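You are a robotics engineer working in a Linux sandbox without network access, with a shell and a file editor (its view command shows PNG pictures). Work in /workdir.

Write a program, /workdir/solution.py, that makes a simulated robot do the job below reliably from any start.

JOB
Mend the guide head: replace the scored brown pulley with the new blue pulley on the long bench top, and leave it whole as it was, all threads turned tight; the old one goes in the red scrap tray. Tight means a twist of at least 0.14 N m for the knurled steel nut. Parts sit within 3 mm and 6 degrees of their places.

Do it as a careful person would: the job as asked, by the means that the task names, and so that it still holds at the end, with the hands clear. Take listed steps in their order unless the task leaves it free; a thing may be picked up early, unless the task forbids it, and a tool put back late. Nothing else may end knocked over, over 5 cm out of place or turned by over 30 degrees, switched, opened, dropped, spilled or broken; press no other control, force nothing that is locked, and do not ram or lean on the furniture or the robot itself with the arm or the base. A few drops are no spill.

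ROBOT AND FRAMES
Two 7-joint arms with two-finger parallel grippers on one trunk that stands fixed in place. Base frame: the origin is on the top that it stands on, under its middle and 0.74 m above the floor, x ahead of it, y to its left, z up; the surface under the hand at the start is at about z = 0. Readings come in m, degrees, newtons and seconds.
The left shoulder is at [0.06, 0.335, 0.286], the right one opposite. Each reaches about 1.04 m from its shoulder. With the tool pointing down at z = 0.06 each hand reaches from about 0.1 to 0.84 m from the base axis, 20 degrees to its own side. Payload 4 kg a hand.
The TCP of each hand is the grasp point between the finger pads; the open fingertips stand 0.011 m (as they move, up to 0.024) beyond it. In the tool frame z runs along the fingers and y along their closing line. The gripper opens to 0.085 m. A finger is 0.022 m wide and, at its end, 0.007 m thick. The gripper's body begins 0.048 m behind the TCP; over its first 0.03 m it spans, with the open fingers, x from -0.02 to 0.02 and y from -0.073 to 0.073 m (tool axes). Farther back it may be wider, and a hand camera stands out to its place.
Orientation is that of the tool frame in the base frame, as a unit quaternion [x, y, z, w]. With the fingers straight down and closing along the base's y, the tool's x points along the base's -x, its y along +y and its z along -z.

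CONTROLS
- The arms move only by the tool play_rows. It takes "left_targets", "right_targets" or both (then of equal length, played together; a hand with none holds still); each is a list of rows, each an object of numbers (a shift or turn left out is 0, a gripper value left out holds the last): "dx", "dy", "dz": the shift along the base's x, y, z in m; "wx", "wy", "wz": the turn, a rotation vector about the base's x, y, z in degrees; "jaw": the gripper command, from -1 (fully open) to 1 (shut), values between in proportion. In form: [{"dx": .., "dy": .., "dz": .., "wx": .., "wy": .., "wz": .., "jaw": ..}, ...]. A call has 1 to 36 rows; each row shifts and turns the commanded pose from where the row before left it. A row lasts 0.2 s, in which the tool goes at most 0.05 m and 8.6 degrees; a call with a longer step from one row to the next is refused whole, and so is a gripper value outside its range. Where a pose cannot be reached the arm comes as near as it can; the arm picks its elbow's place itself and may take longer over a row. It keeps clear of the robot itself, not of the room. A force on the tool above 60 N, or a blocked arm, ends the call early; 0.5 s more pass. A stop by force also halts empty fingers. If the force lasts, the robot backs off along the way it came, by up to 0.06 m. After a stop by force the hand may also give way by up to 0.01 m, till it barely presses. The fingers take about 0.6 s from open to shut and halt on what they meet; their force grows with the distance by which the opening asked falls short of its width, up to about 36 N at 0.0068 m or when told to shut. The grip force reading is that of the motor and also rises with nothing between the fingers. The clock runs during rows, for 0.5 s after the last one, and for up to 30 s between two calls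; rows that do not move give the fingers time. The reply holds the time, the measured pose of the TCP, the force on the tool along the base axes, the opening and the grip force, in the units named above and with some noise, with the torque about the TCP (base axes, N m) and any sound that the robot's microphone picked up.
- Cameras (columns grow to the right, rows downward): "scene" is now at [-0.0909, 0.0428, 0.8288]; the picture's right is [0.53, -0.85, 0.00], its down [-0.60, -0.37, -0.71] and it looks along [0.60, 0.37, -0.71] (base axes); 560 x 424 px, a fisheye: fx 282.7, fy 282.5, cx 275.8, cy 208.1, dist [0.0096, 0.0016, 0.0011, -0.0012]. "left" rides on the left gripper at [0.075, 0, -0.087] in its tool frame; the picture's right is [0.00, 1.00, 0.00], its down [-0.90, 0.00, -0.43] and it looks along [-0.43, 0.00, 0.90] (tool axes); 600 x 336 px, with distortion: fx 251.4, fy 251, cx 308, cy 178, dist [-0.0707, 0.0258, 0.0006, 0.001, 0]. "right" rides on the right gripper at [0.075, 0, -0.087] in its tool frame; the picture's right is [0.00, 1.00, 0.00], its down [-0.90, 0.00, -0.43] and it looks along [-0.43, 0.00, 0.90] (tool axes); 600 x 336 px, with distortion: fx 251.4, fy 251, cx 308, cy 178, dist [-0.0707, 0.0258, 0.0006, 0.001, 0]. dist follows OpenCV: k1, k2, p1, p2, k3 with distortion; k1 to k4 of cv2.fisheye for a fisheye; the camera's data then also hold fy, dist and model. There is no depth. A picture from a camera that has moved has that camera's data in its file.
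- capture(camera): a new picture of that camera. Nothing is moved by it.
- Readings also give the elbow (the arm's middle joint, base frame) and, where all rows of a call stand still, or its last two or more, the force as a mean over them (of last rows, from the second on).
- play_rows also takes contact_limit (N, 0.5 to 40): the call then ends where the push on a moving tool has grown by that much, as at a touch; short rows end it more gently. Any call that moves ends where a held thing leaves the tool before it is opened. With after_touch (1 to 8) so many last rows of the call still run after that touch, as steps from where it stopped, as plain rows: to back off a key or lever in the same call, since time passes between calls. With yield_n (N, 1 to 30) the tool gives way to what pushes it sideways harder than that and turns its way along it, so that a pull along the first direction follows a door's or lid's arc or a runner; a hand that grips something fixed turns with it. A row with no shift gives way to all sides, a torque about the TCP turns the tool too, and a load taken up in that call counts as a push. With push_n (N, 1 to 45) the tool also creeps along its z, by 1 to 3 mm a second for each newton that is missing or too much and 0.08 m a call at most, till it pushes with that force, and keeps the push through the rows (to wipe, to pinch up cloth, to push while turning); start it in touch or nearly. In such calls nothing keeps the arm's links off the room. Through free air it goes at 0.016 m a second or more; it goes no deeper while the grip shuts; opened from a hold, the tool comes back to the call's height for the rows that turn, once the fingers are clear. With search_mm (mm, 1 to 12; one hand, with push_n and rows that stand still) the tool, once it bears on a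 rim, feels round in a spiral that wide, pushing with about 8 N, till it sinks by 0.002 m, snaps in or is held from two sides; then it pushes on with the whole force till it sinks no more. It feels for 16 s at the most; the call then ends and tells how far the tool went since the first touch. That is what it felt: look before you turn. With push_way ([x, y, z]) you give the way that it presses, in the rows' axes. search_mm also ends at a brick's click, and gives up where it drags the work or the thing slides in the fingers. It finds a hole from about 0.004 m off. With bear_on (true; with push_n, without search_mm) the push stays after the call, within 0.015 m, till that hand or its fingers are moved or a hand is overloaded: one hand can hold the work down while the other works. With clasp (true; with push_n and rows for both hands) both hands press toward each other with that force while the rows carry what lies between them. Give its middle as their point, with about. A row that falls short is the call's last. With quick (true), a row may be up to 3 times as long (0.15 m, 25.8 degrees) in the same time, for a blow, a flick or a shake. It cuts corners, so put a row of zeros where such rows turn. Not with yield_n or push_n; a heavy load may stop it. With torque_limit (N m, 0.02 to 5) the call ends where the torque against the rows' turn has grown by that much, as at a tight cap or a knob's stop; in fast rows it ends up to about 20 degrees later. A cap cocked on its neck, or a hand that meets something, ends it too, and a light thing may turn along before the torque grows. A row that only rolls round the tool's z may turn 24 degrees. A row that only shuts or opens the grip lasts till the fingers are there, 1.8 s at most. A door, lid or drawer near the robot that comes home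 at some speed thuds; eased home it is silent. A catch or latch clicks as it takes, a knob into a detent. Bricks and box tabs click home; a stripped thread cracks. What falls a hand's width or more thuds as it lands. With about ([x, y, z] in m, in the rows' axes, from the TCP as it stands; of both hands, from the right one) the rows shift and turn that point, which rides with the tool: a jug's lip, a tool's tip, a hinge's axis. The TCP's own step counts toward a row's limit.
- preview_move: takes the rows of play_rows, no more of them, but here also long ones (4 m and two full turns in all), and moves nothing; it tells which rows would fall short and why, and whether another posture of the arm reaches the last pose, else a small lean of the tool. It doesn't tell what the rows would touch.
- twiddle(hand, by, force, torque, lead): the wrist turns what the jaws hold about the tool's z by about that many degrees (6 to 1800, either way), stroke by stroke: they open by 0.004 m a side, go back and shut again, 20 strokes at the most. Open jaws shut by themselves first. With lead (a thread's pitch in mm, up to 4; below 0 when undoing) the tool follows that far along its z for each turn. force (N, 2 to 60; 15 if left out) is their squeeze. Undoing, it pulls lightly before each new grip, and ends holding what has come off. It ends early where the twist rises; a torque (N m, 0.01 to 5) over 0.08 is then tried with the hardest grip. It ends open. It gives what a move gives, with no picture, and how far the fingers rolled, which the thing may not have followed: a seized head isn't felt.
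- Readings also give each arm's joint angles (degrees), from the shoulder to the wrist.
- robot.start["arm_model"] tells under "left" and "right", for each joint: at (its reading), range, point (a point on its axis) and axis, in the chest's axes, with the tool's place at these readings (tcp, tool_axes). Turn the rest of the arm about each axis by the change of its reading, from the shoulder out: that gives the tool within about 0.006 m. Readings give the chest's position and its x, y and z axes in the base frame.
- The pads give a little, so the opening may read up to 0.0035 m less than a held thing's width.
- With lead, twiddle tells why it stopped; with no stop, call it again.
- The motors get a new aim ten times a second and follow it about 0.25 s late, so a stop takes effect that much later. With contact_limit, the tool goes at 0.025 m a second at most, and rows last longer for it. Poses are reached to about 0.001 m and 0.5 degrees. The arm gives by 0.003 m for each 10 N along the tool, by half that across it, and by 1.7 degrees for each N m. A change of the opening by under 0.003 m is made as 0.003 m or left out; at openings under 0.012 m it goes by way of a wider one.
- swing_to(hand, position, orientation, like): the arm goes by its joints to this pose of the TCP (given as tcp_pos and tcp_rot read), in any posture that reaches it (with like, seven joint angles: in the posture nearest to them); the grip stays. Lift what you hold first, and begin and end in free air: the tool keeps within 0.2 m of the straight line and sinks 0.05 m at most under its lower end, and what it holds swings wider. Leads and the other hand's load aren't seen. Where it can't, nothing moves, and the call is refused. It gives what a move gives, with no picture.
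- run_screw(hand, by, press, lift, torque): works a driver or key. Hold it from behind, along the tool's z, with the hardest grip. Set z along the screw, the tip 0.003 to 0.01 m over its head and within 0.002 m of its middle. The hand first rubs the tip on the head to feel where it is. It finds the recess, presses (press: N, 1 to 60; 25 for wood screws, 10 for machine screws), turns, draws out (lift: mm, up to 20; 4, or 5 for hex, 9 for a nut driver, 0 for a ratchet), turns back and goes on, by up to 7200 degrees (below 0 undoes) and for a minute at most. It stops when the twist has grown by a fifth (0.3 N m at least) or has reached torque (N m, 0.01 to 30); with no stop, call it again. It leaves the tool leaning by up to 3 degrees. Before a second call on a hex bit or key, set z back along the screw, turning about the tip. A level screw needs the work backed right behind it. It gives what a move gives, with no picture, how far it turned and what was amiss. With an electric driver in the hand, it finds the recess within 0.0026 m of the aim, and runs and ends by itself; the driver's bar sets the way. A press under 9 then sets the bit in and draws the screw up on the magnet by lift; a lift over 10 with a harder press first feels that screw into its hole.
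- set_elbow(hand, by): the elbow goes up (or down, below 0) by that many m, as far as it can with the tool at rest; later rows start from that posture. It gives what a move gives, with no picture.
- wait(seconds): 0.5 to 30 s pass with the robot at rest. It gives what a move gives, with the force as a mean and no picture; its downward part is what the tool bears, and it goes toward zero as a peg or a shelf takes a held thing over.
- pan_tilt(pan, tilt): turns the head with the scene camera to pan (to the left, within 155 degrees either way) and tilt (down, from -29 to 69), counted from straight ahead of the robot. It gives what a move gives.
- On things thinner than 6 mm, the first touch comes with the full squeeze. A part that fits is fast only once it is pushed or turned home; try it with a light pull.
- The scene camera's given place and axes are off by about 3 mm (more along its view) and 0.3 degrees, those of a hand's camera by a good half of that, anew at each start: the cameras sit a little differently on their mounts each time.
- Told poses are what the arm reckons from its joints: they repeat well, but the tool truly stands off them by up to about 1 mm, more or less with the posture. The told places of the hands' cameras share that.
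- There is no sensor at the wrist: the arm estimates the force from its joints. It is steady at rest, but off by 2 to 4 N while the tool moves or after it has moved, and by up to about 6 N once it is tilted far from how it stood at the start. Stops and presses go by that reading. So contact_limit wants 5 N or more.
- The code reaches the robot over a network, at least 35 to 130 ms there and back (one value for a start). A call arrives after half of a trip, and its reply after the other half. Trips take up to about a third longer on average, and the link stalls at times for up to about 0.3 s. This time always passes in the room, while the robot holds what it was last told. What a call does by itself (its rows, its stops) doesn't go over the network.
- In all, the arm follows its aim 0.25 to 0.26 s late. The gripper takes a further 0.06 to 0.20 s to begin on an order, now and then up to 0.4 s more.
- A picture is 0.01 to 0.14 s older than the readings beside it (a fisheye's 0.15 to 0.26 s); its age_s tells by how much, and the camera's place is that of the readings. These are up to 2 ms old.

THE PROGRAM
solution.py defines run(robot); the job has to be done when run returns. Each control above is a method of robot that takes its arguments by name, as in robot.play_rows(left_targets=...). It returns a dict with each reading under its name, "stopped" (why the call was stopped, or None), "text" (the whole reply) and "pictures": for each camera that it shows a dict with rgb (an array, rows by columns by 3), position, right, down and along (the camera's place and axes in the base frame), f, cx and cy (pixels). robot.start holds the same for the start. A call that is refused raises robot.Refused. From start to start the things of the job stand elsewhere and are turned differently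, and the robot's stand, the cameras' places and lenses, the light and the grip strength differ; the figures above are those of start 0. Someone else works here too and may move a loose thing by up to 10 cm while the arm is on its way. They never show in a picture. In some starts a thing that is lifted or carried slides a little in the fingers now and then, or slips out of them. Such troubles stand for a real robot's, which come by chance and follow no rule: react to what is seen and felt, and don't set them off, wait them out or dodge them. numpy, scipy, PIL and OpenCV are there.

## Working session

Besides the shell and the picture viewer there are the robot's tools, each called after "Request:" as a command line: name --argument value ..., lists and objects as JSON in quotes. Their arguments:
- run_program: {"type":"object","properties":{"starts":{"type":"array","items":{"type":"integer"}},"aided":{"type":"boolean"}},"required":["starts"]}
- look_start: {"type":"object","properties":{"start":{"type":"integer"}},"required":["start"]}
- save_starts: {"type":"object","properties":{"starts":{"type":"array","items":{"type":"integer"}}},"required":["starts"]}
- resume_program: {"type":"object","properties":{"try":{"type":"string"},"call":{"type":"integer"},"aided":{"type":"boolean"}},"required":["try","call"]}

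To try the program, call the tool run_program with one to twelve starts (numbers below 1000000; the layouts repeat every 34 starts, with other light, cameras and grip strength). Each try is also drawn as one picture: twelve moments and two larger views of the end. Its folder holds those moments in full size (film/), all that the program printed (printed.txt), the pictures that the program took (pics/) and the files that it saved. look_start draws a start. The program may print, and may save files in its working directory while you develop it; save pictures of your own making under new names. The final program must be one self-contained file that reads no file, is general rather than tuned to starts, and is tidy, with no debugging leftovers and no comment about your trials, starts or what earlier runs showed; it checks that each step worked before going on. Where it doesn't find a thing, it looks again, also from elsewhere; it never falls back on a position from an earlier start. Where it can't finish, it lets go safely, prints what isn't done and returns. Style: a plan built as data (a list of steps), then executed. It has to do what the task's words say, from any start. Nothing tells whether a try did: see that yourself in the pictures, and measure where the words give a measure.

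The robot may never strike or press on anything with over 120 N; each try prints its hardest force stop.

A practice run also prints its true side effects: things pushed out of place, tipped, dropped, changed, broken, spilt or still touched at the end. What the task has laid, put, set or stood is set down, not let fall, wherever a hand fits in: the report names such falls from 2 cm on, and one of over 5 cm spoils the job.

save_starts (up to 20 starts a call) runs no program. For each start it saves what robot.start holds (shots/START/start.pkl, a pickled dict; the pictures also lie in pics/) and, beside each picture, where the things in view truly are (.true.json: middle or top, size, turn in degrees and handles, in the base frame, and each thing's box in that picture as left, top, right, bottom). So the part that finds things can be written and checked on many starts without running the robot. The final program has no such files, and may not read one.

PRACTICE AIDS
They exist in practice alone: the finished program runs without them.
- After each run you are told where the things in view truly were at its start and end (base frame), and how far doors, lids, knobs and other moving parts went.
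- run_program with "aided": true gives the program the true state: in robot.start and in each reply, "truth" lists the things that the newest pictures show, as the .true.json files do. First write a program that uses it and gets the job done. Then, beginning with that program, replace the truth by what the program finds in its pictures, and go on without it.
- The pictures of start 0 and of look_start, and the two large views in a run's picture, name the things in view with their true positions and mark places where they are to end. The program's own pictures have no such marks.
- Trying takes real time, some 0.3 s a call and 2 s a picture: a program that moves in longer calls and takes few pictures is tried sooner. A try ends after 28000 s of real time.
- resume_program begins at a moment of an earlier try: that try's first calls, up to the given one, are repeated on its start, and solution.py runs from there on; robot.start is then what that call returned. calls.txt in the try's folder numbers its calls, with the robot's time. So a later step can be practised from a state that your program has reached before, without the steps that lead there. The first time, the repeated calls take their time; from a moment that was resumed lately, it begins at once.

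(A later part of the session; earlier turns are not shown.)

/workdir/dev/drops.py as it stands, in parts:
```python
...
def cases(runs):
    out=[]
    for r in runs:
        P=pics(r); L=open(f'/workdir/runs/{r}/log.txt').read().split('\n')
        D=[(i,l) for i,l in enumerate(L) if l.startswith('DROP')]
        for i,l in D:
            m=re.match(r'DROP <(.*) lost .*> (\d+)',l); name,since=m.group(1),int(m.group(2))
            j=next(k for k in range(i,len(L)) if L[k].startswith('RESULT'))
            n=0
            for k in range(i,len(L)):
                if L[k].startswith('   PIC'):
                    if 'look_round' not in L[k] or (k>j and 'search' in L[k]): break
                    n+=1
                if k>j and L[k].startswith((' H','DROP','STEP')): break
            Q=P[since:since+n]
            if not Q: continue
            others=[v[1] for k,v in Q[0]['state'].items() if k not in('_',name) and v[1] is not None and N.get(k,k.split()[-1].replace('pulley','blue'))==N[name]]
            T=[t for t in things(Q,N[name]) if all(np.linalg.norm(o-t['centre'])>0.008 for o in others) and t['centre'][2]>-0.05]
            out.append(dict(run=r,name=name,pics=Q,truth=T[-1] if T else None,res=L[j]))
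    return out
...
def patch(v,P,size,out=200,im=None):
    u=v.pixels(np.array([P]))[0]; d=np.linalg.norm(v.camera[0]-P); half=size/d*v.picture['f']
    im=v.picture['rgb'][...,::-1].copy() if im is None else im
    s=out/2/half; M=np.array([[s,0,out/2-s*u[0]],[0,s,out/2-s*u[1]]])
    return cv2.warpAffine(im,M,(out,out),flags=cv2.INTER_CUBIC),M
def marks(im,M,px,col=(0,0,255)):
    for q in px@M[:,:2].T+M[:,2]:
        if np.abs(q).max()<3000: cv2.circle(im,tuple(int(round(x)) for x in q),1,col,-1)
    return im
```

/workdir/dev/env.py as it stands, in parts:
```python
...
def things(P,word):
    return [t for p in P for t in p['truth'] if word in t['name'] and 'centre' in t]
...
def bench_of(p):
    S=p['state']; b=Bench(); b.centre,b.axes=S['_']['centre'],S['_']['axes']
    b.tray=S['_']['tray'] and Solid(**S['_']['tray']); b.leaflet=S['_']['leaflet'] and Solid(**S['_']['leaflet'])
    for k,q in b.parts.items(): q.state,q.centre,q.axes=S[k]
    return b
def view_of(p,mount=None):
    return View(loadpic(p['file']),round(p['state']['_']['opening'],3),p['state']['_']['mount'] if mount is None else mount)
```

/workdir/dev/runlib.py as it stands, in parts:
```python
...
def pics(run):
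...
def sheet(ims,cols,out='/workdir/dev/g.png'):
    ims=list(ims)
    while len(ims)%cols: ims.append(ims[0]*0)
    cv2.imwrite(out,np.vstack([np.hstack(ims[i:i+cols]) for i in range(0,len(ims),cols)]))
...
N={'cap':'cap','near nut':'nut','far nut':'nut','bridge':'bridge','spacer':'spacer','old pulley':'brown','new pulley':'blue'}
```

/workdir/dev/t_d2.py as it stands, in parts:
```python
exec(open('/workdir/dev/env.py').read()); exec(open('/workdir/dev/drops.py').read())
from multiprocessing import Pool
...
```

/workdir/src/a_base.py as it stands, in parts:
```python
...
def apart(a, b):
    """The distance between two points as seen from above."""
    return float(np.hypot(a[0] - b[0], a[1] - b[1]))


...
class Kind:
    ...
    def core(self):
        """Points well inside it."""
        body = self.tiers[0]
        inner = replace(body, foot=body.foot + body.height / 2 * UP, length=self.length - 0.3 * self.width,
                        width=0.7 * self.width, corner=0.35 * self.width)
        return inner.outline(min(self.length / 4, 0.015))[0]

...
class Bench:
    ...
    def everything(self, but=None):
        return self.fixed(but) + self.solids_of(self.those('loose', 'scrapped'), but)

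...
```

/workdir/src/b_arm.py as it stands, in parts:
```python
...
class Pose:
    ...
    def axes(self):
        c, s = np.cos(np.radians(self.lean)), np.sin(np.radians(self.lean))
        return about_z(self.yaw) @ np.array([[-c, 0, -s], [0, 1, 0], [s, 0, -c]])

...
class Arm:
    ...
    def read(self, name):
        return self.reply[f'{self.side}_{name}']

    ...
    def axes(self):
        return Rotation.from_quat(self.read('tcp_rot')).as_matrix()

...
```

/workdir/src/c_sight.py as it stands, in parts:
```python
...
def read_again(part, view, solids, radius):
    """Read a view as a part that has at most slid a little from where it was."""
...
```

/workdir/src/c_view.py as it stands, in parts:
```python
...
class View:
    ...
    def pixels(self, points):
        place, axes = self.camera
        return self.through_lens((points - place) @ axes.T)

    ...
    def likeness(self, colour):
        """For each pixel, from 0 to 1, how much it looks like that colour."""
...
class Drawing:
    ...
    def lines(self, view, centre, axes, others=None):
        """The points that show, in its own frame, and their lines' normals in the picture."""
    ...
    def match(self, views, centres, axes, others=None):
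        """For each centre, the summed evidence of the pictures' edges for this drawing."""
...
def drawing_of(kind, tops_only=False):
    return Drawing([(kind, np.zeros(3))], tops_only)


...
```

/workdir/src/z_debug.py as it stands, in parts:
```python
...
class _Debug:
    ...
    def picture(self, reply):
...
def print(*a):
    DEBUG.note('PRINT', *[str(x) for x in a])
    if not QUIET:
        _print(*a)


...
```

Request:
run_program --starts '[105,106,107,108,109,110,111,112,113,114,115,116]' --aided true

```text
start 105: the program ran to its end; ended at 668 s after 352 calls; force stops 0; side effects: none; picture: runs/020_start105/film.png
truly, at the start (base frame, m): blue pulley middle [0.379, 0.393, 0.039], turned -135.0 degrees; blue pulley middle [0.206, 0.334, 0.009], turned 44.0 degrees; blue pulley middle [0.286, 0.3, 0.039], turned -135.0 degrees; brass spacer middle [0.286, 0.3, 0.054], turned -135.0 degrees; black bridge bar middle [0.332, 0.346, 0.065], turned -135.0 degrees; knurled steel nut middle [0.379, 0.393, 0.078], turned -135.0 degrees; knurled steel nut middle [0.286, 0.3, 0.078], turned -135.0 degrees; yellow axle cap middle [0.332, 0.346, 0.077], turned -135.0 degrees; scored brown pulley middle [0.332, 0.346, 0.039], turned -135.0 degrees; head scrap top [0.544, 0.502, 0.004], turned -135.0 degrees; leaflet middle [0.431, 0.081, 0.133], turned -124.0 degrees; red scrap tray middle [0.544, 0.502, 0.018], turned -135.0 degrees
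truly, at the end (base frame, m): blue pulley middle [0.379, 0.393, 0.039], turned -135.0 degrees; brass spacer middle [0.379, 0.393, 0.054], turned -135.0 degrees; blue pulley middle [0.333, 0.346, 0.039], turned 15.0 degrees; brass spacer middle [0.474, 0.376, 0.006], turned -90.0 degrees; blue pulley middle [0.286, 0.3, 0.039], turned -135.0 degrees; brass spacer middle [0.286, 0.3, 0.054], turned -135.0 degrees; black bridge bar middle [0.346, 0.531, 0.005], turned -180.0 degrees; knurled steel nut middle [0.304, 0.46, 0.009], turned -126.0 degrees; knurled steel nut middle [0.333, 0.206, 0.009], turned -126.0 degrees; yellow axle cap middle [0.375, 0.276, 0.008], turned 136.0 degrees; scored brown pulley middle [0.546, 0.503, 0.013], turned -75.0 degrees; head scrap top [0.544, 0.502, 0.004], turned -135.0 degrees; red scrap tray middle [0.544, 0.502, 0.018], turned -135.0 degrees; leaflet middle [0.431, 0.081, 0.133], turned -124.0 degrees
the bridge slipped out of the fingers
the spacer is not where it was
the spacer is not where it was
the spacer is not where it was
the spacer is not where it was
the spacer is not where it was
the spacer is not where it was
Not done: fit the spacer; fit the bridge; tighten the near nut; tighten the far nut; press the cap home

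start 106: the program ran to its end; ended at 824 s after 469 calls; force stops 0; side effects: none; picture: runs/020_start106/film.png
truly, at the start (base frame, m): blue pulley middle [0.379, 0.393, 0.039], turned -135.0 degrees; blue pulley middle [0.302, 0.461, 0.009], turned -68.0 degrees; blue pulley middle [0.286, 0.3, 0.039], turned -135.0 degrees; brass spacer middle [0.286, 0.3, 0.054], turned -135.0 degrees; black bridge bar middle [0.332, 0.346, 0.065], turned -135.0 degrees; knurled steel nut middle [0.379, 0.393, 0.078], turned -135.0 degrees; knurled steel nut middle [0.286, 0.3, 0.078], turned -135.0 degrees; yellow axle cap middle [0.332, 0.346, 0.077], turned -135.0 degrees; scored brown pulley middle [0.332, 0.346, 0.039], turned -135.0 degrees; head scrap top [0.544, 0.502, 0.004], turned -135.0 degrees; leaflet middle [0.424, 0.115, 0.133], turned -133.0 degrees; red scrap tray middle [0.544, 0.502, 0.018], turned -135.0 degrees
truly, at the end (base frame, m): blue pulley middle [0.379, 0.393, 0.039], turned -135.0 degrees; brass spacer middle [0.379, 0.393, 0.054], turned -135.0 degrees; blue pulley middle [0.332, 0.346, 0.039], turned -68.0 degrees; brass spacer middle [0.332, 0.346, 0.054], turned -159.0 degrees; blue pulley middle [0.286, 0.3, 0.039], turned -135.0 degrees; brass spacer middle [0.286, 0.3, 0.054], turned -135.0 degrees; black bridge bar middle [0.346, 0.586, 0.005], turned 180.0 degrees; knurled steel nut middle [0.389, 0.517, 0.009], turned -132.0 degrees; knurled steel nut middle [0.275, 0.177, 0.009], turned -129.0 degrees; yellow axle cap middle [0.332, 0.233, 0.008], turned -90.0 degrees; scored brown pulley middle [0.548, 0.472, 0.013], turned -75.0 degrees; head scrap top [0.545, 0.5, 0.004], turned -135.0 degrees
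the spacer is not on its axle
there is no room to take the spacer
there is no room to take the spacer
the spacer is not to be seen
arch
    for places in self.likely_places(part.kind, views, spot, 0.45)]
                  ~~~~~~~~~~~~~~~~~~^^^^^^^^^^^^^^^^^^^^^^^^^^^^^^
  File "solution.py", line 1394, in likely_places
    return (candidates(views, kind, middle, radius, heights[:1], solids,
            ~~~~~~~~~~^^^^^^^^^^^^^^^^^^^^^^^^^^^^^^^^^^^^^^^^^^^^^^^^^^
                       bench.frame() + bench.solids_of(parts)),
                       ^^^^^^^^^^^^^^^^^^^^^^^^^^^^^^^^^^^^^^^
  File "solution.py", line 736, in candidates
    points = grid[peaks] + z * UP
             ~~~~^^^^^^^
IndexError: boolean index did not match indexed array along axis 0; size of axis is 325 but size of corresponding boolean axis is 4

start 107: the program ran to its end; ended at 776 s after 413 calls; force stops 0; side effects: none; picture: runs/020_start107/film.png
truly, at the start (base frame, m): blue pulley middle [0.379, 0.393, 0.039], turned -135.0 degrees; brass spacer middle [0.379, 0.393, 0.054], turned -135.0 degrees; blue pulley middle [0.187, 0.337, 0.009], turned -26.0 degrees; brass spacer middle [0.332, 0.346, 0.054], turned -135.0 degrees; blue pulley middle [0.286, 0.3, 0.039], turned -135.0 degrees; brass spacer middle [0.286, 0.3, 0.054], turned -135.0 degrees; black bridge bar middle [0.332, 0.346, 0.065], turned -135.0 degrees; knurled steel nut middle [0.379, 0.393, 0.078], turned -135.0 degrees; knurled steel nut middle [0.286, 0.3, 0.078], turned -135.0 degrees; yellow axle cap middle [0.332, 0.346, 0.077], turned -135.0 degrees; scored brown pulley middle [0.332, 0.346, 0.039], turned -135.0 degrees; head scrap top [0.317, 0.476, 0.004], turned 54.0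 degrees; red scrap tray middle [0.317, 0.476, 0.018], turned 54.0 degrees; leaflet middle [0.569, 0.223, 0.133], turned -142.0 degrees
truly, at the end (base frame, m): blue pulley middle [0.379, 0.393, 0.039], turned -135.0 degrees; blue pulley middle [0.333, 0.346, 0.039], turned 63.0 degrees; blue pulley middle [0.286, 0.3, 0.039], turned -135.0 degrees; brass spacer middle [0.286, 0.3, 0.054], turned -135.0 degrees; black bridge bar middle [0.333, 0.346, 0.065], turned -135.0 degrees; knurled steel nut middle [0.379, 0.393, 0.078], turned -56.0 degrees; knurled steel nut middle [0.286, 0.3, 0.078], turned -55.0 degrees; yellow axle cap middle [0.332, 0.346, 0.077], turned -164.0 degrees; scored brown pulley middle [0.318, 0.475, 0.013], turned 180.0 degrees; head scrap top [0.317, 0.476, 0.004], turned 54.0 degrees; red scrap tray middle [0.317, 0.476, 0.018], turned 54.0 degrees; leaflet middle [0.569, 0.223, 0.133], turned -142.0 degrees
the spacer is not where it was
the spacer is not where it was
The guide head is mended.

start 108: the program ran to its end; ended at 757 s after 394 calls; force stops 0; side effects: none; picture: runs/020_start108/film.png
truly, at the start (base frame, m): blue pulley middle [0.379, 0.393, 0.039], turned -135.0 degrees; blue pulley middle [0.23, 0.387, 0.009], turned 38.0 degrees; blue pulley middle [0.286, 0.3, 0.039], turned -135.0 degrees; black bridge bar middle [0.332, 0.346, 0.065], turned -135.0 degrees; knurled steel nut middle [0.379, 0.393, 0.078], turned -135.0 degrees; knurled steel nut middle [0.286, 0.3, 0.078], turned -135.0 degrees; yellow axle cap middle [0.332, 0.346, 0.077], turned -135.0 degrees; scored brown pulley middle [0.332, 0.346, 0.039], turned -135.0 degrees; head scrap top [0.544, 0.502, 0.004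], turned -135.0 degrees; red scrap tray middle [0.544, 0.502, 0.018], turned -135.0 degrees; leaflet middle [0.577, 0.207, 0.133], turned -128.0 degrees
truly, at the end (base frame, m): blue pulley middle [0.379, 0.393, 0.039], turned -135.0 degrees; brass spacer middle [0.379, 0.393, 0.054], turned -135.0 degrees; blue pulley middle [0.333, 0.346, 0.039], turned 53.0 degrees; brass spacer middle [0.332, 0.346, 0.054], turned -135.0 degrees; blue pulley middle [0.286, 0.3, 0.039], turned -135.0 degrees; brass spacer middle [0.286, 0.3, 0.054], turned -135.0 degrees; black bridge bar middle [0.348, 0.53, 0.005], turned 180.0 degrees; knurled steel nut middle [0.303, 0.458, 0.009], turned -119.0 degrees; knurled steel nut middle [0.346, 0.219, 0.009], turned -119.0 degrees; yellow axle cap middle [0.389, 0.29, 0.008], turned 135.0 degrees; scored brown pulley middle [0.583, 0.514, 0.013], turned 165.0 degrees; head scrap top [0.544, 0.502, 0.004], turned -135.0 degrees; red scrap tray middle [0.544, 0.502, 0.018], turned -135.0 degrees; leaflet middle [0.577, 0.207, 0.133], turned -128.0 degrees
the spacer is not on its axle
the spacer is not where it was
the spacer is not where it was
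the spacer is not where it was
there is no room to take the spacer
there is no room to take the spacer
Not done: fit the spacer; fit the bridge; tighten the near nut; tighten the far nut; press the cap home

start 109: the program ran to its end; ended at 191 s after 159 calls; force stops 0; side effects: none; picture: runs/020_start109/film.png
truly, at the start (base frame, m): blue pulley middle [0.414, 0.429, 0.039], turned -135.0 degrees; brass spacer middle [0.414, 0.429, 0.054], turned -135.0 degrees; blue pulley middle [0.34, 0.252, 0.009], turned -5.0 degrees; brass spacer middle [0.368, 0.382, 0.054], turned -135.0 degrees; blue pulley middle [0.321, 0.335, 0.039], turned -135.0 degrees; brass spacer middle [0.321, 0.335, 0.054], turned -135.0 degrees; black bridge bar middle [0.368, 0.382, 0.065], turned -135.0 degrees; knurled steel nut middle [0.414, 0.429, 0.078], turned -135.0 degrees; knurled steel nut middle [0.321, 0.335, 0.078], turned -135.0 degrees; yellow axle cap middle [0.368, 0.382, 0.077], turned -135.0 degrees; scored brown pulley middle [0.368, 0.382, 0.039], turned -135.0 degrees; head scrap top [0.58, 0.537, 0.004], turned -135.0 degrees; leaflet middle [0.586, 0.218, 0.133], turned -150.0 degrees; red scrap tray middle [0.58, 0.537, 0.018], turned -135.0 degrees
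truly, at the end (base frame, m): blue pulley middle [0.414, 0.429, 0.039], turned -135.0 degrees; blue pulley middle [0.34, 0.252, 0.009], turned -5.0 degrees; blue pulley middle [0.321, 0.335, 0.039], turned -135.0 degrees; brass spacer middle [0.321, 0.335, 0.054], turned -135.0 degrees; black bridge bar middle [0.368, 0.382, 0.065], turned -135.0 degrees; knurled steel nut middle [0.414, 0.429, 0.078], turned -135.0 degrees; knurled steel nut middle [0.321, 0.335, 0.078], turned -135.0 degrees; yellow axle cap middle [0.368, 0.382, 0.077], turned -135.0 degrees; scored brown pulley middle [0.368, 0.382, 0.039], turned -135.0 degrees; head scrap top [0.58, 0.537, 0.004], turned -135.0 degrees; leaflet middle [0.586, 0.218, 0.133], turned -150.0 degrees
the arm did not get through (None)
the arm did not get through (None)
the arm did not get through (None)
the arm did not get through (None)
the arm did not get through (None)
the arm did not get through (None)
Not done: find the head, the tray and the new pulley; pull the cap off; undo the far nut; undo the near nut; lift the bridge off; take the spacer off; put the scored pulley into the scrap tray; fit the new pulley; fit the spacer; fit the bridge; tighten the near nut; tighten the far nut; press the cap home

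start 110: the program ran to its end; ended at 710 s after 360 calls; force stops 0; side effects: none; picture: runs/020_start110/film.png
truly, at the start (base frame, m): blue pulley middle [0.379, 0.393, 0.039], turned -135.0 degrees; blue pulley middle [0.445, 0.349, 0.009], turned -106.0 degrees; blue pulley middle [0.286, 0.3, 0.039], turned -135.0 degrees; brass spacer middle [0.286, 0.3, 0.054], turned -135.0 degrees; black bridge bar middle [0.332, 0.346, 0.065], turned -135.0 degrees; knurled steel nut middle [0.379, 0.393, 0.078], turned -135.0 degrees; knurled steel nut middle [0.286, 0.3, 0.078], turned -135.0 degrees; yellow axle cap middle [0.332, 0.346, 0.077], turned -135.0 degrees; scored brown pulley middle [0.332, 0.346, 0.039], turned -135.0 degrees; head scrap top [0.544, 0.502, 0.004], turned -135.0 degrees; leaflet middle [0.509, 0.165, 0.133], turned -131.0 degrees; red scrap tray middle [0.544, 0.502, 0.018], turned -135.0 degrees
truly, at the end (base frame, m): blue pulley middle [0.379, 0.393, 0.039], turned -135.0 degrees; blue pulley middle [0.332, 0.347, 0.039], turned -31.0 degrees; blue pulley middle [0.286, 0.3, 0.039], turned -135.0 degrees; brass spacer middle [0.286, 0.3, 0.054], turned -135.0 degrees; black bridge bar middle [0.333, 0.347, 0.065], turned -135.0 degrees; knurled steel nut middle [0.379, 0.393, 0.078], turned -49.0 degrees; knurled steel nut middle [0.286, 0.3, 0.078], turned -48.0 degrees; yellow axle cap middle [0.332, 0.346, 0.077], turned -164.0 degrees; scored brown pulley middle [0.543, 0.502, 0.013], turned 165.0 degrees; head scrap top [0.544, 0.502, 0.004], turned -135.0 degrees; leaflet middle [0.509, 0.165, 0.133], turned -131.0 degrees; red scrap tray middle [0.544, 0.502, 0.018], turned -135.0 degrees
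The guide head is mended.

start 111: the program ran to its end; ended at 1433 s after 803 calls; force stops 0; side effects: none; picture: runs/020_start111/film.png
truly, at the start (base frame, m): blue pulley middle [0.414, 0.429, 0.039], turned -135.0 degrees; brass spacer middle [0.414, 0.429, 0.054], turned -135.0 degrees; blue pulley middle [0.12, 0.252, 0.009], turned -130.0 degrees; brass spacer middle [0.368, 0.382, 0.054], turned -135.0 degrees; blue pulley middle [0.321, 0.335, 0.039], turned -135.0 degrees; brass spacer middle [0.321, 0.335, 0.054], turned -135.0 degrees; black bridge bar middle [0.368, 0.382, 0.065], turned -135.0 degrees; knurled steel nut middle [0.414, 0.429, 0.078], turned -135.0 degrees; knurled steel nut middle [0.321, 0.335, 0.078], turned -135.0 degrees; yellow axle cap middle [0.368, 0.382, 0.077], turned -135.0 degrees; scored brown pulley middle [0.368, 0.382, 0.039], turned -135.0 degrees; head scrap top [0.58, 0.537, 0.004], turned -135.0 degrees; leaflet middle [0.443, 0.177, 0.133], turned -117.0 degrees; red scrap tray middle [0.58, 0.537, 0.018], turned -135.0 degrees
truly, at the end (base frame, m): blue pulley middle [0.414, 0.429, 0.039], turned -135.0 degrees; brass spacer middle [0.414, 0.428, 0.054], turned -135.0 degrees; blue pulley middle [0.368, 0.382, 0.039], turned -27.0 degrees; brass spacer middle [0.368, 0.381, 0.054], turned -135.0 degrees; blue pulley middle [0.321, 0.335, 0.039], turned -135.0 degrees; brass spacer middle [0.321, 0.335, 0.054], turned -135.0 degrees; black bridge bar middle [0.367, 0.58, 0.005], turned -180.0 degrees; knurled steel nut middle [0.353, 0.508, 0.009], turned -126.0 degrees; knurled steel nut middle [0.269, 0.508, 0.009], turned -123.0 degrees; yellow axle cap middle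 [0.31, 0.439, 0.008], turned -46.0 degrees; scored brown pulley middle [0.587, 0.542, 0.013], turned -87.0 degrees; head scrap top [0.58, 0.537, 0.004], turned -135.0 degrees
the new pulley slipped out of the fingers
the spacer is not on its axle
there is no room to take the spacer
the fingers did not find the spacer
there is no room to take the spacer
the spacer is not to be seen
the spacer is not to be seen
Not done: fit the spacer; fit the bridge; tighten the near nut; tighten the far nut; press the cap home

start 112: the program ran to its end; ended at 1193 s after 583 calls; force stops 0; side effects: none; picture: runs/020_start112/film.png
truly, at the start (base frame, m): blue pulley middle [0.344, 0.429, 0.039], turned -135.0 degrees; blue pulley middle [0.376, 0.354, 0.009], turned 120.0 degrees; brass spacer middle [0.297, 0.382, 0.054], turned -135.0 degrees; blue pulley middle [0.25, 0.335, 0.039], turned -135.0 degrees; brass spacer middle [0.25, 0.335, 0.054], turned -135.0 degrees; black bridge bar middle [0.297, 0.382, 0.065], turned -135.0 degrees; knurled steel nut middle [0.344, 0.429, 0.078], turned -135.0 degrees; knurled steel nut middle [0.25, 0.335, 0.078], turned -135.0 degrees; yellow axle cap middle [0.297, 0.382, 0.077], turned -135.0 degrees; scored brown pulley middle [0.297, 0.382, 0.039], turned -135.0 degrees; head scrap top [0.509, 0.537, 0.004], turned -135.0 degrees; red scrap tray middle [0.509, 0.537, 0.018], turned -135.0 degrees; leaflet middle [0.494, 0.168, 0.133], turned -123.0 degrees
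truly, at the end (base frame, m): blue pulley middle [0.344, 0.429, 0.039], turned -135.0 degrees; blue pulley middle [0.297, 0.382, 0.039], turned -90.0 degrees; blue pulley middle [0.25, 0.335, 0.039], turned -135.0 degrees; brass spacer middle [0.25, 0.335, 0.054], turned -135.0 degrees; black bridge bar middle [0.297, 0.382, 0.065], turned -135.0 degrees; knurled steel nut middle [0.344, 0.429, 0.078], turned -50.0 degrees; knurled steel nut middle [0.25, 0.335, 0.078], turned -93.0 degrees; yellow axle cap middle [0.297, 0.382, 0.077], turned -134.0 degrees; scored brown pulley middle [0.519, 0.542, 0.013], turned -72.0 degrees; head scrap top [0.509, 0.537, 0.004], turned -135.0 degrees; leaflet middle [0.494, 0.168, 0.133], turned -123.0 degrees; red scrap tray middle [0.509, 0.537, 0.018], turned -135.0 degrees
the spacer is not on its axle
the fingers did not find the spacer
the fingers did not find the far nut
The guide head is mended.

start 113: the program ran to its end; ended at 597 s after 362 calls; force stops 0; side effects: none; picture: runs/020_start113/film.png
truly, at the start (base frame, m): blue pulley middle [0.379, 0.393, 0.039], turned -135.0 degrees; blue pulley middle [0.267, 0.472, 0.009], turned 86.0 degrees; blue pulley middle [0.286, 0.3, 0.039], turned -135.0 degrees; brass spacer middle [0.286, 0.3, 0.054], turned -135.0 degrees; black bridge bar middle [0.332, 0.346, 0.065], turned -135.0 degrees; knurled steel nut middle [0.379, 0.393, 0.078], turned -135.0 degrees; knurled steel nut middle [0.286, 0.3, 0.078], turned -135.0 degrees; yellow axle cap middle [0.332, 0.346, 0.077], turned -135.0 degrees; scored brown pulley middle [0.332, 0.346, 0.039], turned -135.0 degrees; head scrap top [0.544, 0.502, 0.004], turned -135.0 degrees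; leaflet middle [0.533, 0.153, 0.133], turned -130.0 degrees; red scrap tray middle [0.544, 0.502, 0.018], turned -135.0 degrees
truly, at the end (base frame, m): blue pulley middle [0.379, 0.393, 0.039], turned -135.0 degrees; brass spacer middle [0.379, 0.393, 0.054], turned -135.0 degrees; blue pulley middle [0.332, 0.347, 0.039], turned 88.0 degrees; brass spacer middle [0.332, 0.346, 0.054], turned -114.0 degrees; blue pulley middle [0.286, 0.3, 0.039], turned -135.0 degrees; brass spacer middle [0.286, 0.3, 0.054], turned -135.0 degrees; black bridge bar middle [0.262, 0.162, 0.005], turned 135.0 degrees; knurled steel nut middle [0.459, 0.332, 0.009], turned -136.0 degrees; knurled steel nut middle [0.346, 0.219, 0.009], turned -126.0 degrees; yellow axle cap middle [0.389, 0.29, 0.008], turned 135.0 degrees; scored brown pulley middle [0.542, 0.503, 0.013], turned -75.0 degrees; head scrap top [0.544, 0.502, 0.004], turned -135.0 degrees; red scrap tray middle [0.544, 0.502, 0.018], turned -135.0 degrees; leaflet middle [0.533, 0.153, 0.133], turned -130.0 degrees
the spacer is not on its axle
arch
    for places in self.likely_places(part.kind, views, spot, 0.45)]
                  ~~~~~~~~~~~~~~~~~~^^^^^^^^^^^^^^^^^^^^^^^^^^^^^^
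  File "solution.py", line 1394, in likely_places
    return (candidates(views, kind, middle, radius, heights[:1], solids,
            ~~~~~~~~~~^^^^^^^^^^^^^^^^^^^^^^^^^^^^^^^^^^^^^^^^^^^^^^^^^^
                       bench.frame() + bench.solids_of(parts)),
                       ^^^^^^^^^^^^^^^^^^^^^^^^^^^^^^^^^^^^^^^
  File "solution.py", line 736, in candidates
    points = grid[peaks] + z * UP
             ~~~~^^^^^^^
IndexError: boolean index did not match indexed array along axis 0; size of axis is 325 but size of corresponding boolean axis is 4

start 114: the program ran to its end; ended at 720 s after 351 calls; force stops 0; side effects: none; picture: runs/020_start114/film.png
truly, at the start (base frame, m): blue pulley middle [0.379, 0.393, 0.039], turned -135.0 degrees; brass spacer middle [0.379, 0.393, 0.054], turned -135.0 degrees; blue pulley middle [0.261, 0.085, 0.009], turned -57.0 degrees; brass spacer middle [0.332, 0.346, 0.054], turned -135.0 degrees; blue pulley middle [0.286, 0.3, 0.039], turned -135.0 degrees; brass spacer middle [0.286, 0.3, 0.054], turned -135.0 degrees; black bridge bar middle [0.332, 0.346, 0.065], turned -135.0 degrees; knurled steel nut middle [0.379, 0.393, 0.078], turned -135.0 degrees; knurled steel nut middle [0.286, 0.3, 0.078], turned -135.0 degrees; yellow axle cap middle [0.332, 0.346, 0.077], turned -135.0 degrees; scored brown pulley middle [0.332, 0.346, 0.039], turned -135.0 degrees; head scrap top [0.544, 0.502, 0.004], turned -135.0 degrees; red scrap tray middle [0.544, 0.502, 0.018], turned -135.0 degrees; leaflet middle [0.554, 0.247, 0.133], turned -138.0 degrees
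truly, at the end (base frame, m): blue pulley middle [0.379, 0.393, 0.039], turned -135.0 degrees; blue pulley middle [0.332, 0.346, 0.039], turned -58.0 degrees; blue pulley middle [0.286, 0.3, 0.039], turned -135.0 degrees; brass spacer middle [0.286, 0.3, 0.054], turned -135.0 degrees; black bridge bar middle [0.333, 0.347, 0.065], turned -135.0 degrees; knurled steel nut middle [0.379, 0.393, 0.078], turned -50.0 degrees; knurled steel nut middle [0.286, 0.3, 0.078], turned -48.0 degrees; yellow axle cap middle [0.332, 0.346, 0.077], turned -105.0 degrees; scored brown pulley middle [0.542, 0.502, 0.013], turned -75.0 degrees; head scrap top [0.544, 0.502, 0.004], turned -135.0 degrees; leaflet middle [0.554, 0.247, 0.133], turned -138.0 degrees; red scrap tray middle [0.544, 0.502, 0.018], turned -135.0 degrees
The guide head is mended.

start 115: the program ran to its end; ended at 787 s after 392 calls; force stops 0; side effects: none; picture: runs/020_start115/film.png
truly, at the start (base frame, m): blue pulley middle [0.379, 0.393, 0.039], turned -135.0 degrees; blue pulley middle [0.129, 0.209, 0.009], turned -170.0 degrees; blue pulley middle [0.286, 0.3, 0.039], turned -135.0 degrees; brass spacer middle [0.286, 0.3, 0.054], turned -135.0 degrees; black bridge bar middle [0.332, 0.346, 0.065], turned -135.0 degrees; knurled steel nut middle [0.379, 0.393, 0.078], turned -135.0 degrees; knurled steel nut middle [0.286, 0.3, 0.078], turned -135.0 degrees; yellow axle cap middle [0.332, 0.346, 0.077], turned -135.0 degrees; scored brown pulley middle [0.332, 0.346, 0.039], turned -135.0 degrees; head scrap top [0.544, 0.502, 0.004], turned -135.0 degrees; leaflet middle [0.478, 0.095, 0.133], turned -116.0 degrees; red scrap tray middle [0.544, 0.502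, 0.018], turned -135.0 degrees
truly, at the end (base frame, m): blue pulley middle [0.379, 0.393, 0.039], turned -135.0 degrees; blue pulley middle [0.333, 0.346, 0.039], turned -91.0 degrees; blue pulley middle [0.286, 0.3, 0.039], turned -135.0 degrees; brass spacer middle [0.286, 0.3, 0.054], turned -135.0 degrees; black bridge bar middle [0.333, 0.347, 0.065], turned -135.0 degrees; knurled steel nut middle [0.379, 0.393, 0.078], turned -49.0 degrees; knurled steel nut middle [0.286, 0.3, 0.078], turned -50.0 degrees; yellow axle cap middle [0.332, 0.346, 0.077], turned 73.0 degrees; scored brown pulley middle [0.543, 0.502, 0.013], turned -75.0 degrees; head scrap top [0.544, 0.502, 0.004], turned -135.0 degrees; leaflet middle [0.478, 0.095, 0.133], turned -116.0 degrees; red scrap tray middle [0.544, 0.502, 0.018], turned -135.0 degrees
the bridge slipped out of the fingers
The guide head is mended.

start 116: the program ran to its end; ended at 875 s after 484 calls; force stops 0; side effects: none; picture: runs/020_start116/film.png
truly, at the start (base frame, m): blue pulley middle [0.379, 0.393, 0.039], turned -135.0 degrees; brass spacer middle [0.379, 0.393, 0.054], turned -135.0 degrees; blue pulley middle [0.09, 0.195, 0.009], turned -177.0 degrees; brass spacer middle [0.332, 0.346, 0.054], turned -135.0 degrees; blue pulley middle [0.286, 0.3, 0.039], turned -135.0 degrees; brass spacer middle [0.286, 0.3, 0.054], turned -135.0 degrees; black bridge bar middle [0.332, 0.346, 0.065], turned -135.0 degrees; knurled steel nut middle [0.379, 0.393, 0.078], turned -135.0 degrees; knurled steel nut middle [0.286, 0.3, 0.078], turned -135.0 degrees; yellow axle cap middle [0.332, 0.346, 0.077], turned -135.0 degrees; scored brown pulley middle [0.332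, 0.346, 0.039], turned -135.0 degrees; head scrap top [0.544, 0.502, 0.004], turned -135.0 degrees; leaflet middle [0.483, 0.112, 0.133], turned -139.0 degrees; red scrap tray middle [0.544, 0.502, 0.018], turned -135.0 degrees
truly, at the end (base frame, m): blue pulley middle [0.379, 0.393, 0.039], turned -135.0 degrees; brass spacer middle [0.379, 0.393, 0.054], turned -135.0 degrees; blue pulley middle [0.332, 0.346, 0.039], turned -92.0 degrees; brass spacer middle [0.333, 0.347, 0.054], turned -135.0 degrees; blue pulley middle [0.286, 0.3, 0.039], turned -135.0 degrees; brass spacer middle [0.286, 0.3, 0.054], turned -135.0 degrees; black bridge bar middle [0.347, 0.53, 0.005], turned -180.0 degrees; knurled steel nut middle [0.304, 0.459, 0.009], turned -109.0 degrees; knurled steel nut middle [0.346, 0.219, 0.009], turned -109.0 degrees; yellow axle cap middle [0.389, 0.29, 0.008], turned 135.0 degrees; scored brown pulley middle [0.545, 0.503, 0.013], turned 165.0 degrees; head scrap top [0.544, 0.502, 0.004], turned -135.0 degrees; red scrap tray middle [0.544, 0.502, 0.018], turned -135.0 degrees
there is no room to take the new pulley
there is no clear way for the arm
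there is no clear way for the arm
there is no clear way for the arm
there is no clear way for the arm
there is no room to take the new pulley
there is no clear way for the arm
there is no clear way for the arm
there is no clear way for the arm
there is no clear way for the arm
the spacer is not on its axle
the spacer is not where it was
there is no room to take the spacer
there is no room to take the spacer
there is no room to take the spacer
there is no room to take the spacer
Not done: fit the spacer; fit the bridge; tighten the near nut; tighten the far nut; press the cap home
```

```bash
cd /workdir; for s in 106 108 111 112; do echo == $s; grep -E 'find_tray' runs/020_start$s/log.txt | cut -c1-100; grep -A14 'STEP scrap' runs/020_start$s/log.txt | grep -E 'approach|lower_to' | cut -c1-120; done; echo; grep -m1 -B12 'TROUBLE\|PRINT' runs/020_start109/log.txt | cut -c1-330
```

```text
== 106
 V find_tray  -> S[0.5418, 0.5026, 0.0] L0.130 yaw45.0 cpu0.4
 V find_tray  -> S[0.5448, 0.5026, 0.0] L0.130 yaw45.0 cpu0.5
 H approach  -> ([0.5418, 0.5026, 0.028] y-75 l0) cpu0.0
 H lower_to ([0.5418, 0.5026, 0.028] y-75 l0) -> 0.0008 cpu0.0
== 108
 V find_tray  -> S[0.5451, 0.5021, 0.0] L0.130 yaw45.0 cpu0.4
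 V find_tray  -> S[0.5451, 0.5021, 0.0] L0.130 yaw45.0 cpu0.5
 H approach  -> ([0.5451, 0.5021, 0.028] y-195 l0) cpu0.0
 H lower_to ([0.5451, 0.5021, 0.028] y-195 l0) -> 0.0001 cpu0.0
== 111
 V find_tray  -> S[0.5794, 0.5371, 0.0] L0.130 yaw45.0 cpu0.4
 V find_tray  -> S[0.5794, 0.5371, 0.0] L0.130 yaw45.0 cpu0.5
 H approach  -> ([0.5794, 0.5371, 0.028] y-75 l0) cpu0.0
 H lower_to ([0.5794, 0.5371, 0.028] y-75 l0) -> 0.0005 cpu0.0
== 112
 V find_tray  -> S[0.51, 0.5398, 0.0] L0.130 yaw45.0 cpu0.4
 V find_tray  -> S[0.51, 0.5368, 0.0] L0.130 yaw45.0 cpu0.5
 H approach  -> ([0.5096, 0.541, 0.0289] y-75 l-5) cpu0.0
 H lower_to ([0.5096, 0.541, 0.0289] y-75 l-5) -> 0.0004 cpu0.0

   PIC 40 survey/calibrate/look_from
   42 t46.8 n6 [0.3211, 0.3348, 0.1484] y-135.0 l-0.1 F [-1.7, -3.7, 2.1] Tz 0.14 w 0.0852 0.1 j7 -50.9 el 0.7002  
   PIC 43 survey/calibrate/look_from
 V measure_head  -> [0.3682, 0.3826, 0.0] 45.0639 cpu0.2
 V find_leaflet  -> S[0.6148, 0.1737, 0.0] L0.464 yaw-149.8 cpu0.0
 V find_tray  -> None cpu0.4
   45 t51.3 n15 [0.4516, 0.4665, 0.3199] y-135.0 l-0.2 F [-1.4, -2.0, 2.2] Tz 0.1 w 0.0852 0.0 j7 -30.6 el 0.691  
   PIC 46 survey/search_tray/look_round
   48 t55.5 n18 [0.3985, 0.2684, 0.3199] y-255.1 l-0.3 F [-1.5, -2.2, 1.2] Tz -0.01 w 0.0852 0.1 j7 57.8 el 0.7019  
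   PIC 49 survey/search_tray/look_round
 V find_tray  -> None cpu0.4
   51 t59.8 n16 [0.229, -0.0161, 0.3167] y-252.3 l2.7 F [10.7, 17.1, -3.6] Tz 1.14 w 0.0852 0.0 j7 -2.1 el 0.6921  
PRINT the arm did not get through (None)
```

```bash
cd /workdir; cat > dev/t_c1.py <<'E'
exec(open('/workdir/dev/env.py').read()); exec(open('/workdir/dev/drops.py').read())
# all 'check' pictures: reading at the recorded place
RR=sorted(x.split('/')[-1] for x in glob.glob(f'/workdir/runs/{sys.argv[1]}_*')); res={}; ims=[]
for r in RR:
    P=pics(r); L=open(f'/workdir/runs/{r}/log.txt').read().split('\n')
    for p in P:
        if not p['tag'].endswith('check'): continue
        j=L.index(f"   PIC {p['n']} {p['tag']}"); name=re.match(r' E check <(.*) (fitted|loose)',L[j+1]).group(1)
        b=bench_of(p); part=b.parts[name]; v=view_of(p)
        T=things([p],N[name]); t=min(T,key=lambda t:np.linalg.norm(t['centre']-part.centre)) if T else None
        there=t is not None and np.linalg.norm(t['centre']-part.centre)<0.007
        rd=read_again(part,v,b.everything(part),0.006 if part.state=='loose' else 0.003)
        res.setdefault((name.split()[-1],part.state,bool(there)),[]).append((rd.share,rd.fill,rd.evidence,1e3*apart(rd.centre,t['centre']) if there else 0))
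        if there!=rd.credible and len(ims)<12:
            im,M=patch(v,part.centre,0.025,200); pts,_=drawing_of(part.kind,part.tilt<1).lines(v,rd.centre,rd.axes,b.everything(part))
            marks(im,M,v.pixels(rd.centre+pts@rd.axes.T)); marks(im,M,v.pixels(rd.centre+part.kind.core@rd.axes.T),(0,255,0))
            cv2.putText(im,f"{r[-3:]} s{rd.share:.2f} f{rd.fill:.2f}",(3,14),0,0.45,(0,255,255),1); ims.append(im)
for k in sorted(res): a=np.array(res[k]); print(k,len(a),'min',a.min(0).round(2),'med',np.median(a,0).round(2),'max',a.max(0).round(2))
if ims: sheet(ims,6)
E
python3 dev/t_c1.py 020
```

```text
('bridge', 'fitted', True) 5 min [ 0.89  0.94 32.23  0.43] med [ 0.93  0.95 33.22  0.87] max [ 0.96  0.96 33.45  1.77]
('bridge', 'loose', True) 7 min [ 0.92  0.92 28.07  0.21] med [ 1.    0.96 34.65  0.57] max [ 1.    0.96 35.56  1.32]
('cap', 'fitted', True) 5 min [ 0.79  0.92 11.68  0.14] med [ 0.83  0.92 11.77  0.31] max [ 0.92  0.92 12.07  0.94]
('cap', 'loose', True) 5 min [ 0.92  0.87 10.12  0.13] med [ 1.    0.92 10.87  0.77] max [ 1.    0.92 11.3   0.91]
('nut', 'fitted', True) 10 min [ 0.65  1.   12.93  0.08] med [ 0.75  1.   16.35  0.6 ] max [ 0.85  1.   18.46  1.04]
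('nut', 'loose', True) 11 min [ 1.    1.   23.39  0.47] med [ 1.    1.   24.55  0.64] max [ 1.    1.   25.45  1.52]
('pulley', 'fitted', True) 11 min [ 0.8   0.54 28.41  0.27] med [ 0.83  0.79 32.74  0.72] max [ 0.89  0.88 34.86  1.54]
('pulley', 'loose', True) 20 min [ 0.73  0.69 40.85  0.25] med [ 0.96  0.88 44.6   0.63] max [ 1.    0.92 46.5   1.69]
('spacer', 'fitted', True) 11 min [0.72 0.31 7.32 0.27] med [ 0.87  0.48 12.49  0.67] max [ 0.97  0.61 15.59  1.32]
('spacer', 'loose', False) 6 min [0.27 0.17 2.8  0.  ] med [0.39 0.38 4.21 0.  ] max [0.7  0.8  5.29 0.  ]
('spacer', 'loose', True) 19 min [ 0.88  0.3  12.14  0.13] med [ 1.    0.52 24.28  0.65] max [ 1.    0.92 25.78  1.49]
```

View /workdir/dev/g.png

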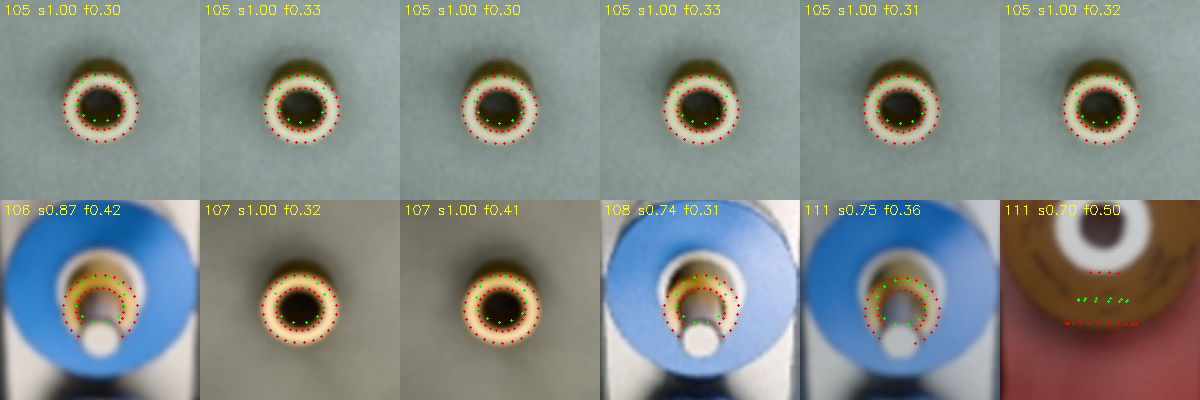

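```bash
cd /workdir; cat > dev/t_tr.py <<'E'
exec(open('/workdir/dev/env.py').read())
P=pics(sys.argv[1]); ims=[]
for i in map(int,sys.argv[3:]):
    v=view_of(P[i]); ims+=[v.picture['rgb'][...,::-1].copy(),cv2.cvtColor((255*v.likeness(sys.argv[2])*v.free).astype(np.uint8),cv2.COLOR_GRAY2BGR)]; print(P[i]['tag'])
sheet(ims,2)
E
python3 dev/t_tr.py 020_start109 red 0 1 12; grep -E '^   [0-9]+ t' runs/020_start109/log.txt | sed -n '17,26p' | cut -c1-200; grep -A12 -m1 'STEP survey' runs/020_start109/log.txt | cut -c1-150
```

```text
survey/survey_head/look_from
survey/survey_head/look_from
survey/calibrate/look_from
   48 t55.5 n18 [0.3985, 0.2684, 0.3199] y-255.1 l-0.3 F [-1.5, -2.2, 1.2] Tz -0.01 w 0.0852 0.1 j7 57.8 el 0.7019  
   51 t59.8 n16 [0.229, -0.0161, 0.3167] y-252.3 l2.7 F [10.7, 17.1, -3.6] Tz 1.14 w 0.0852 0.0 j7 -2.1 el 0.6921  
   53 t66.2 n29 [0.3767, 0.3314, 0.3995] y-63.5 l12.5 F [0.1, -0.1, 1.1] Tz 0.07 w 0.0852 0.1 j7 -124.0 el 0.7031  
   55 t67.6 n4 [0.3837, 0.3358, 0.3964] y-61.6 l14.7 F [-1.5, 0.2, 1.1] Tz 0.08 w 0.0852 0.1 j7 -128.3 el 0.7031  
   58 t69.5 n6 [0.341, 0.295, 0.3965] y-61.5 l15.2 F [-2.2, -1.5, 1.7] Tz 0.0 w 0.0852 0.2 j7 -136.6 el 0.706  
   61 t74.7 n15 [0.3165, 0.3565, 0.3968] y-151.3 l14.9 F [-1.5, -3.4, 1.9] Tz 0.13 w 0.0852 0.1 j7 -34.8 el 0.6869  
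   64 t76.6 n6 [0.2745, 0.3997, 0.3965] y-151.2 l14.7 F [-1.6, -4.1, -0.1] Tz 0.18 w 0.0852 0.0 j7 -26.6 el 0.67  
   67 t83.1 n16 [0.2729, 0.17, 0.3969] y-97.6 l15.1 F [-0.2, -0.4, 1.5] Tz 0.1 w 0.0852 0.1 j7 -131.9 el 0.7071  
   70 t85.0 n6 [0.214, 0.1628, 0.3962] y-97.6 l15.1 F [-2.1, -1.9, 1.7] Tz -0.06 w 0.0852 0.1 j7 -137.2 el 0.7049  
   73 t89.3 n14 [0.4158, 0.2944, 0.4152] y-44.9 l-15.2 F [-1.1, -3.4, 2.1] Tz 0.21 w 0.0852 0.0 j7 -129.6 el 0.7061  
STEP survey new pulley
   3 t5.9 n13 [0.3839, 0.3357, 0.3972] y-61.5 l15.1 F [-1.8, 0.0, 1.3] Tz -0.04 w 0.0852 0.0 j7 -125.0 el 0.7029  
   PIC 4 survey/survey_head/look_from
   6 t7.8 n6 [0.3402, 0.2944, 0.3966] y-61.4 l15.0 F [-1.2, -1.4, 0.5] Tz 0.03 w 0.0852 0.1 j7 -135.4 el 0.706  
   PIC 7 survey/survey_head/look_from
 V find_head  -> None cpu1.5
   9 t13.0 n15 [0.3163, 0.3564, 0.3959] y-151.5 l14.9 F [-2.4, -3.4, 3.2] Tz 0.11 w 0.0852 0.1 j7 -47.5 el 0.681  
   PIC 10 survey/survey_head/look_from
   12 t14.9 n6 [0.275, 0.3996, 0.3962] y-151.5 l14.9 F [-0.1, -2.2, 1.5] Tz 0.16 w 0.0852 0.1 j7 -44.4 el 0.6569  
   PIC 13 survey/survey_head/look_from
 V find_head  -> None cpu2.9
   15 t21.6 n16 [0.2728, 0.1705, 0.3969] y-97.6 l15.1 F [1.2, -1.4, 1.5] Tz 0.02 w 0.0852 0.1 j7 -131.4 el 0.7071  
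   PIC 16 survey/survey_head/look_from
```

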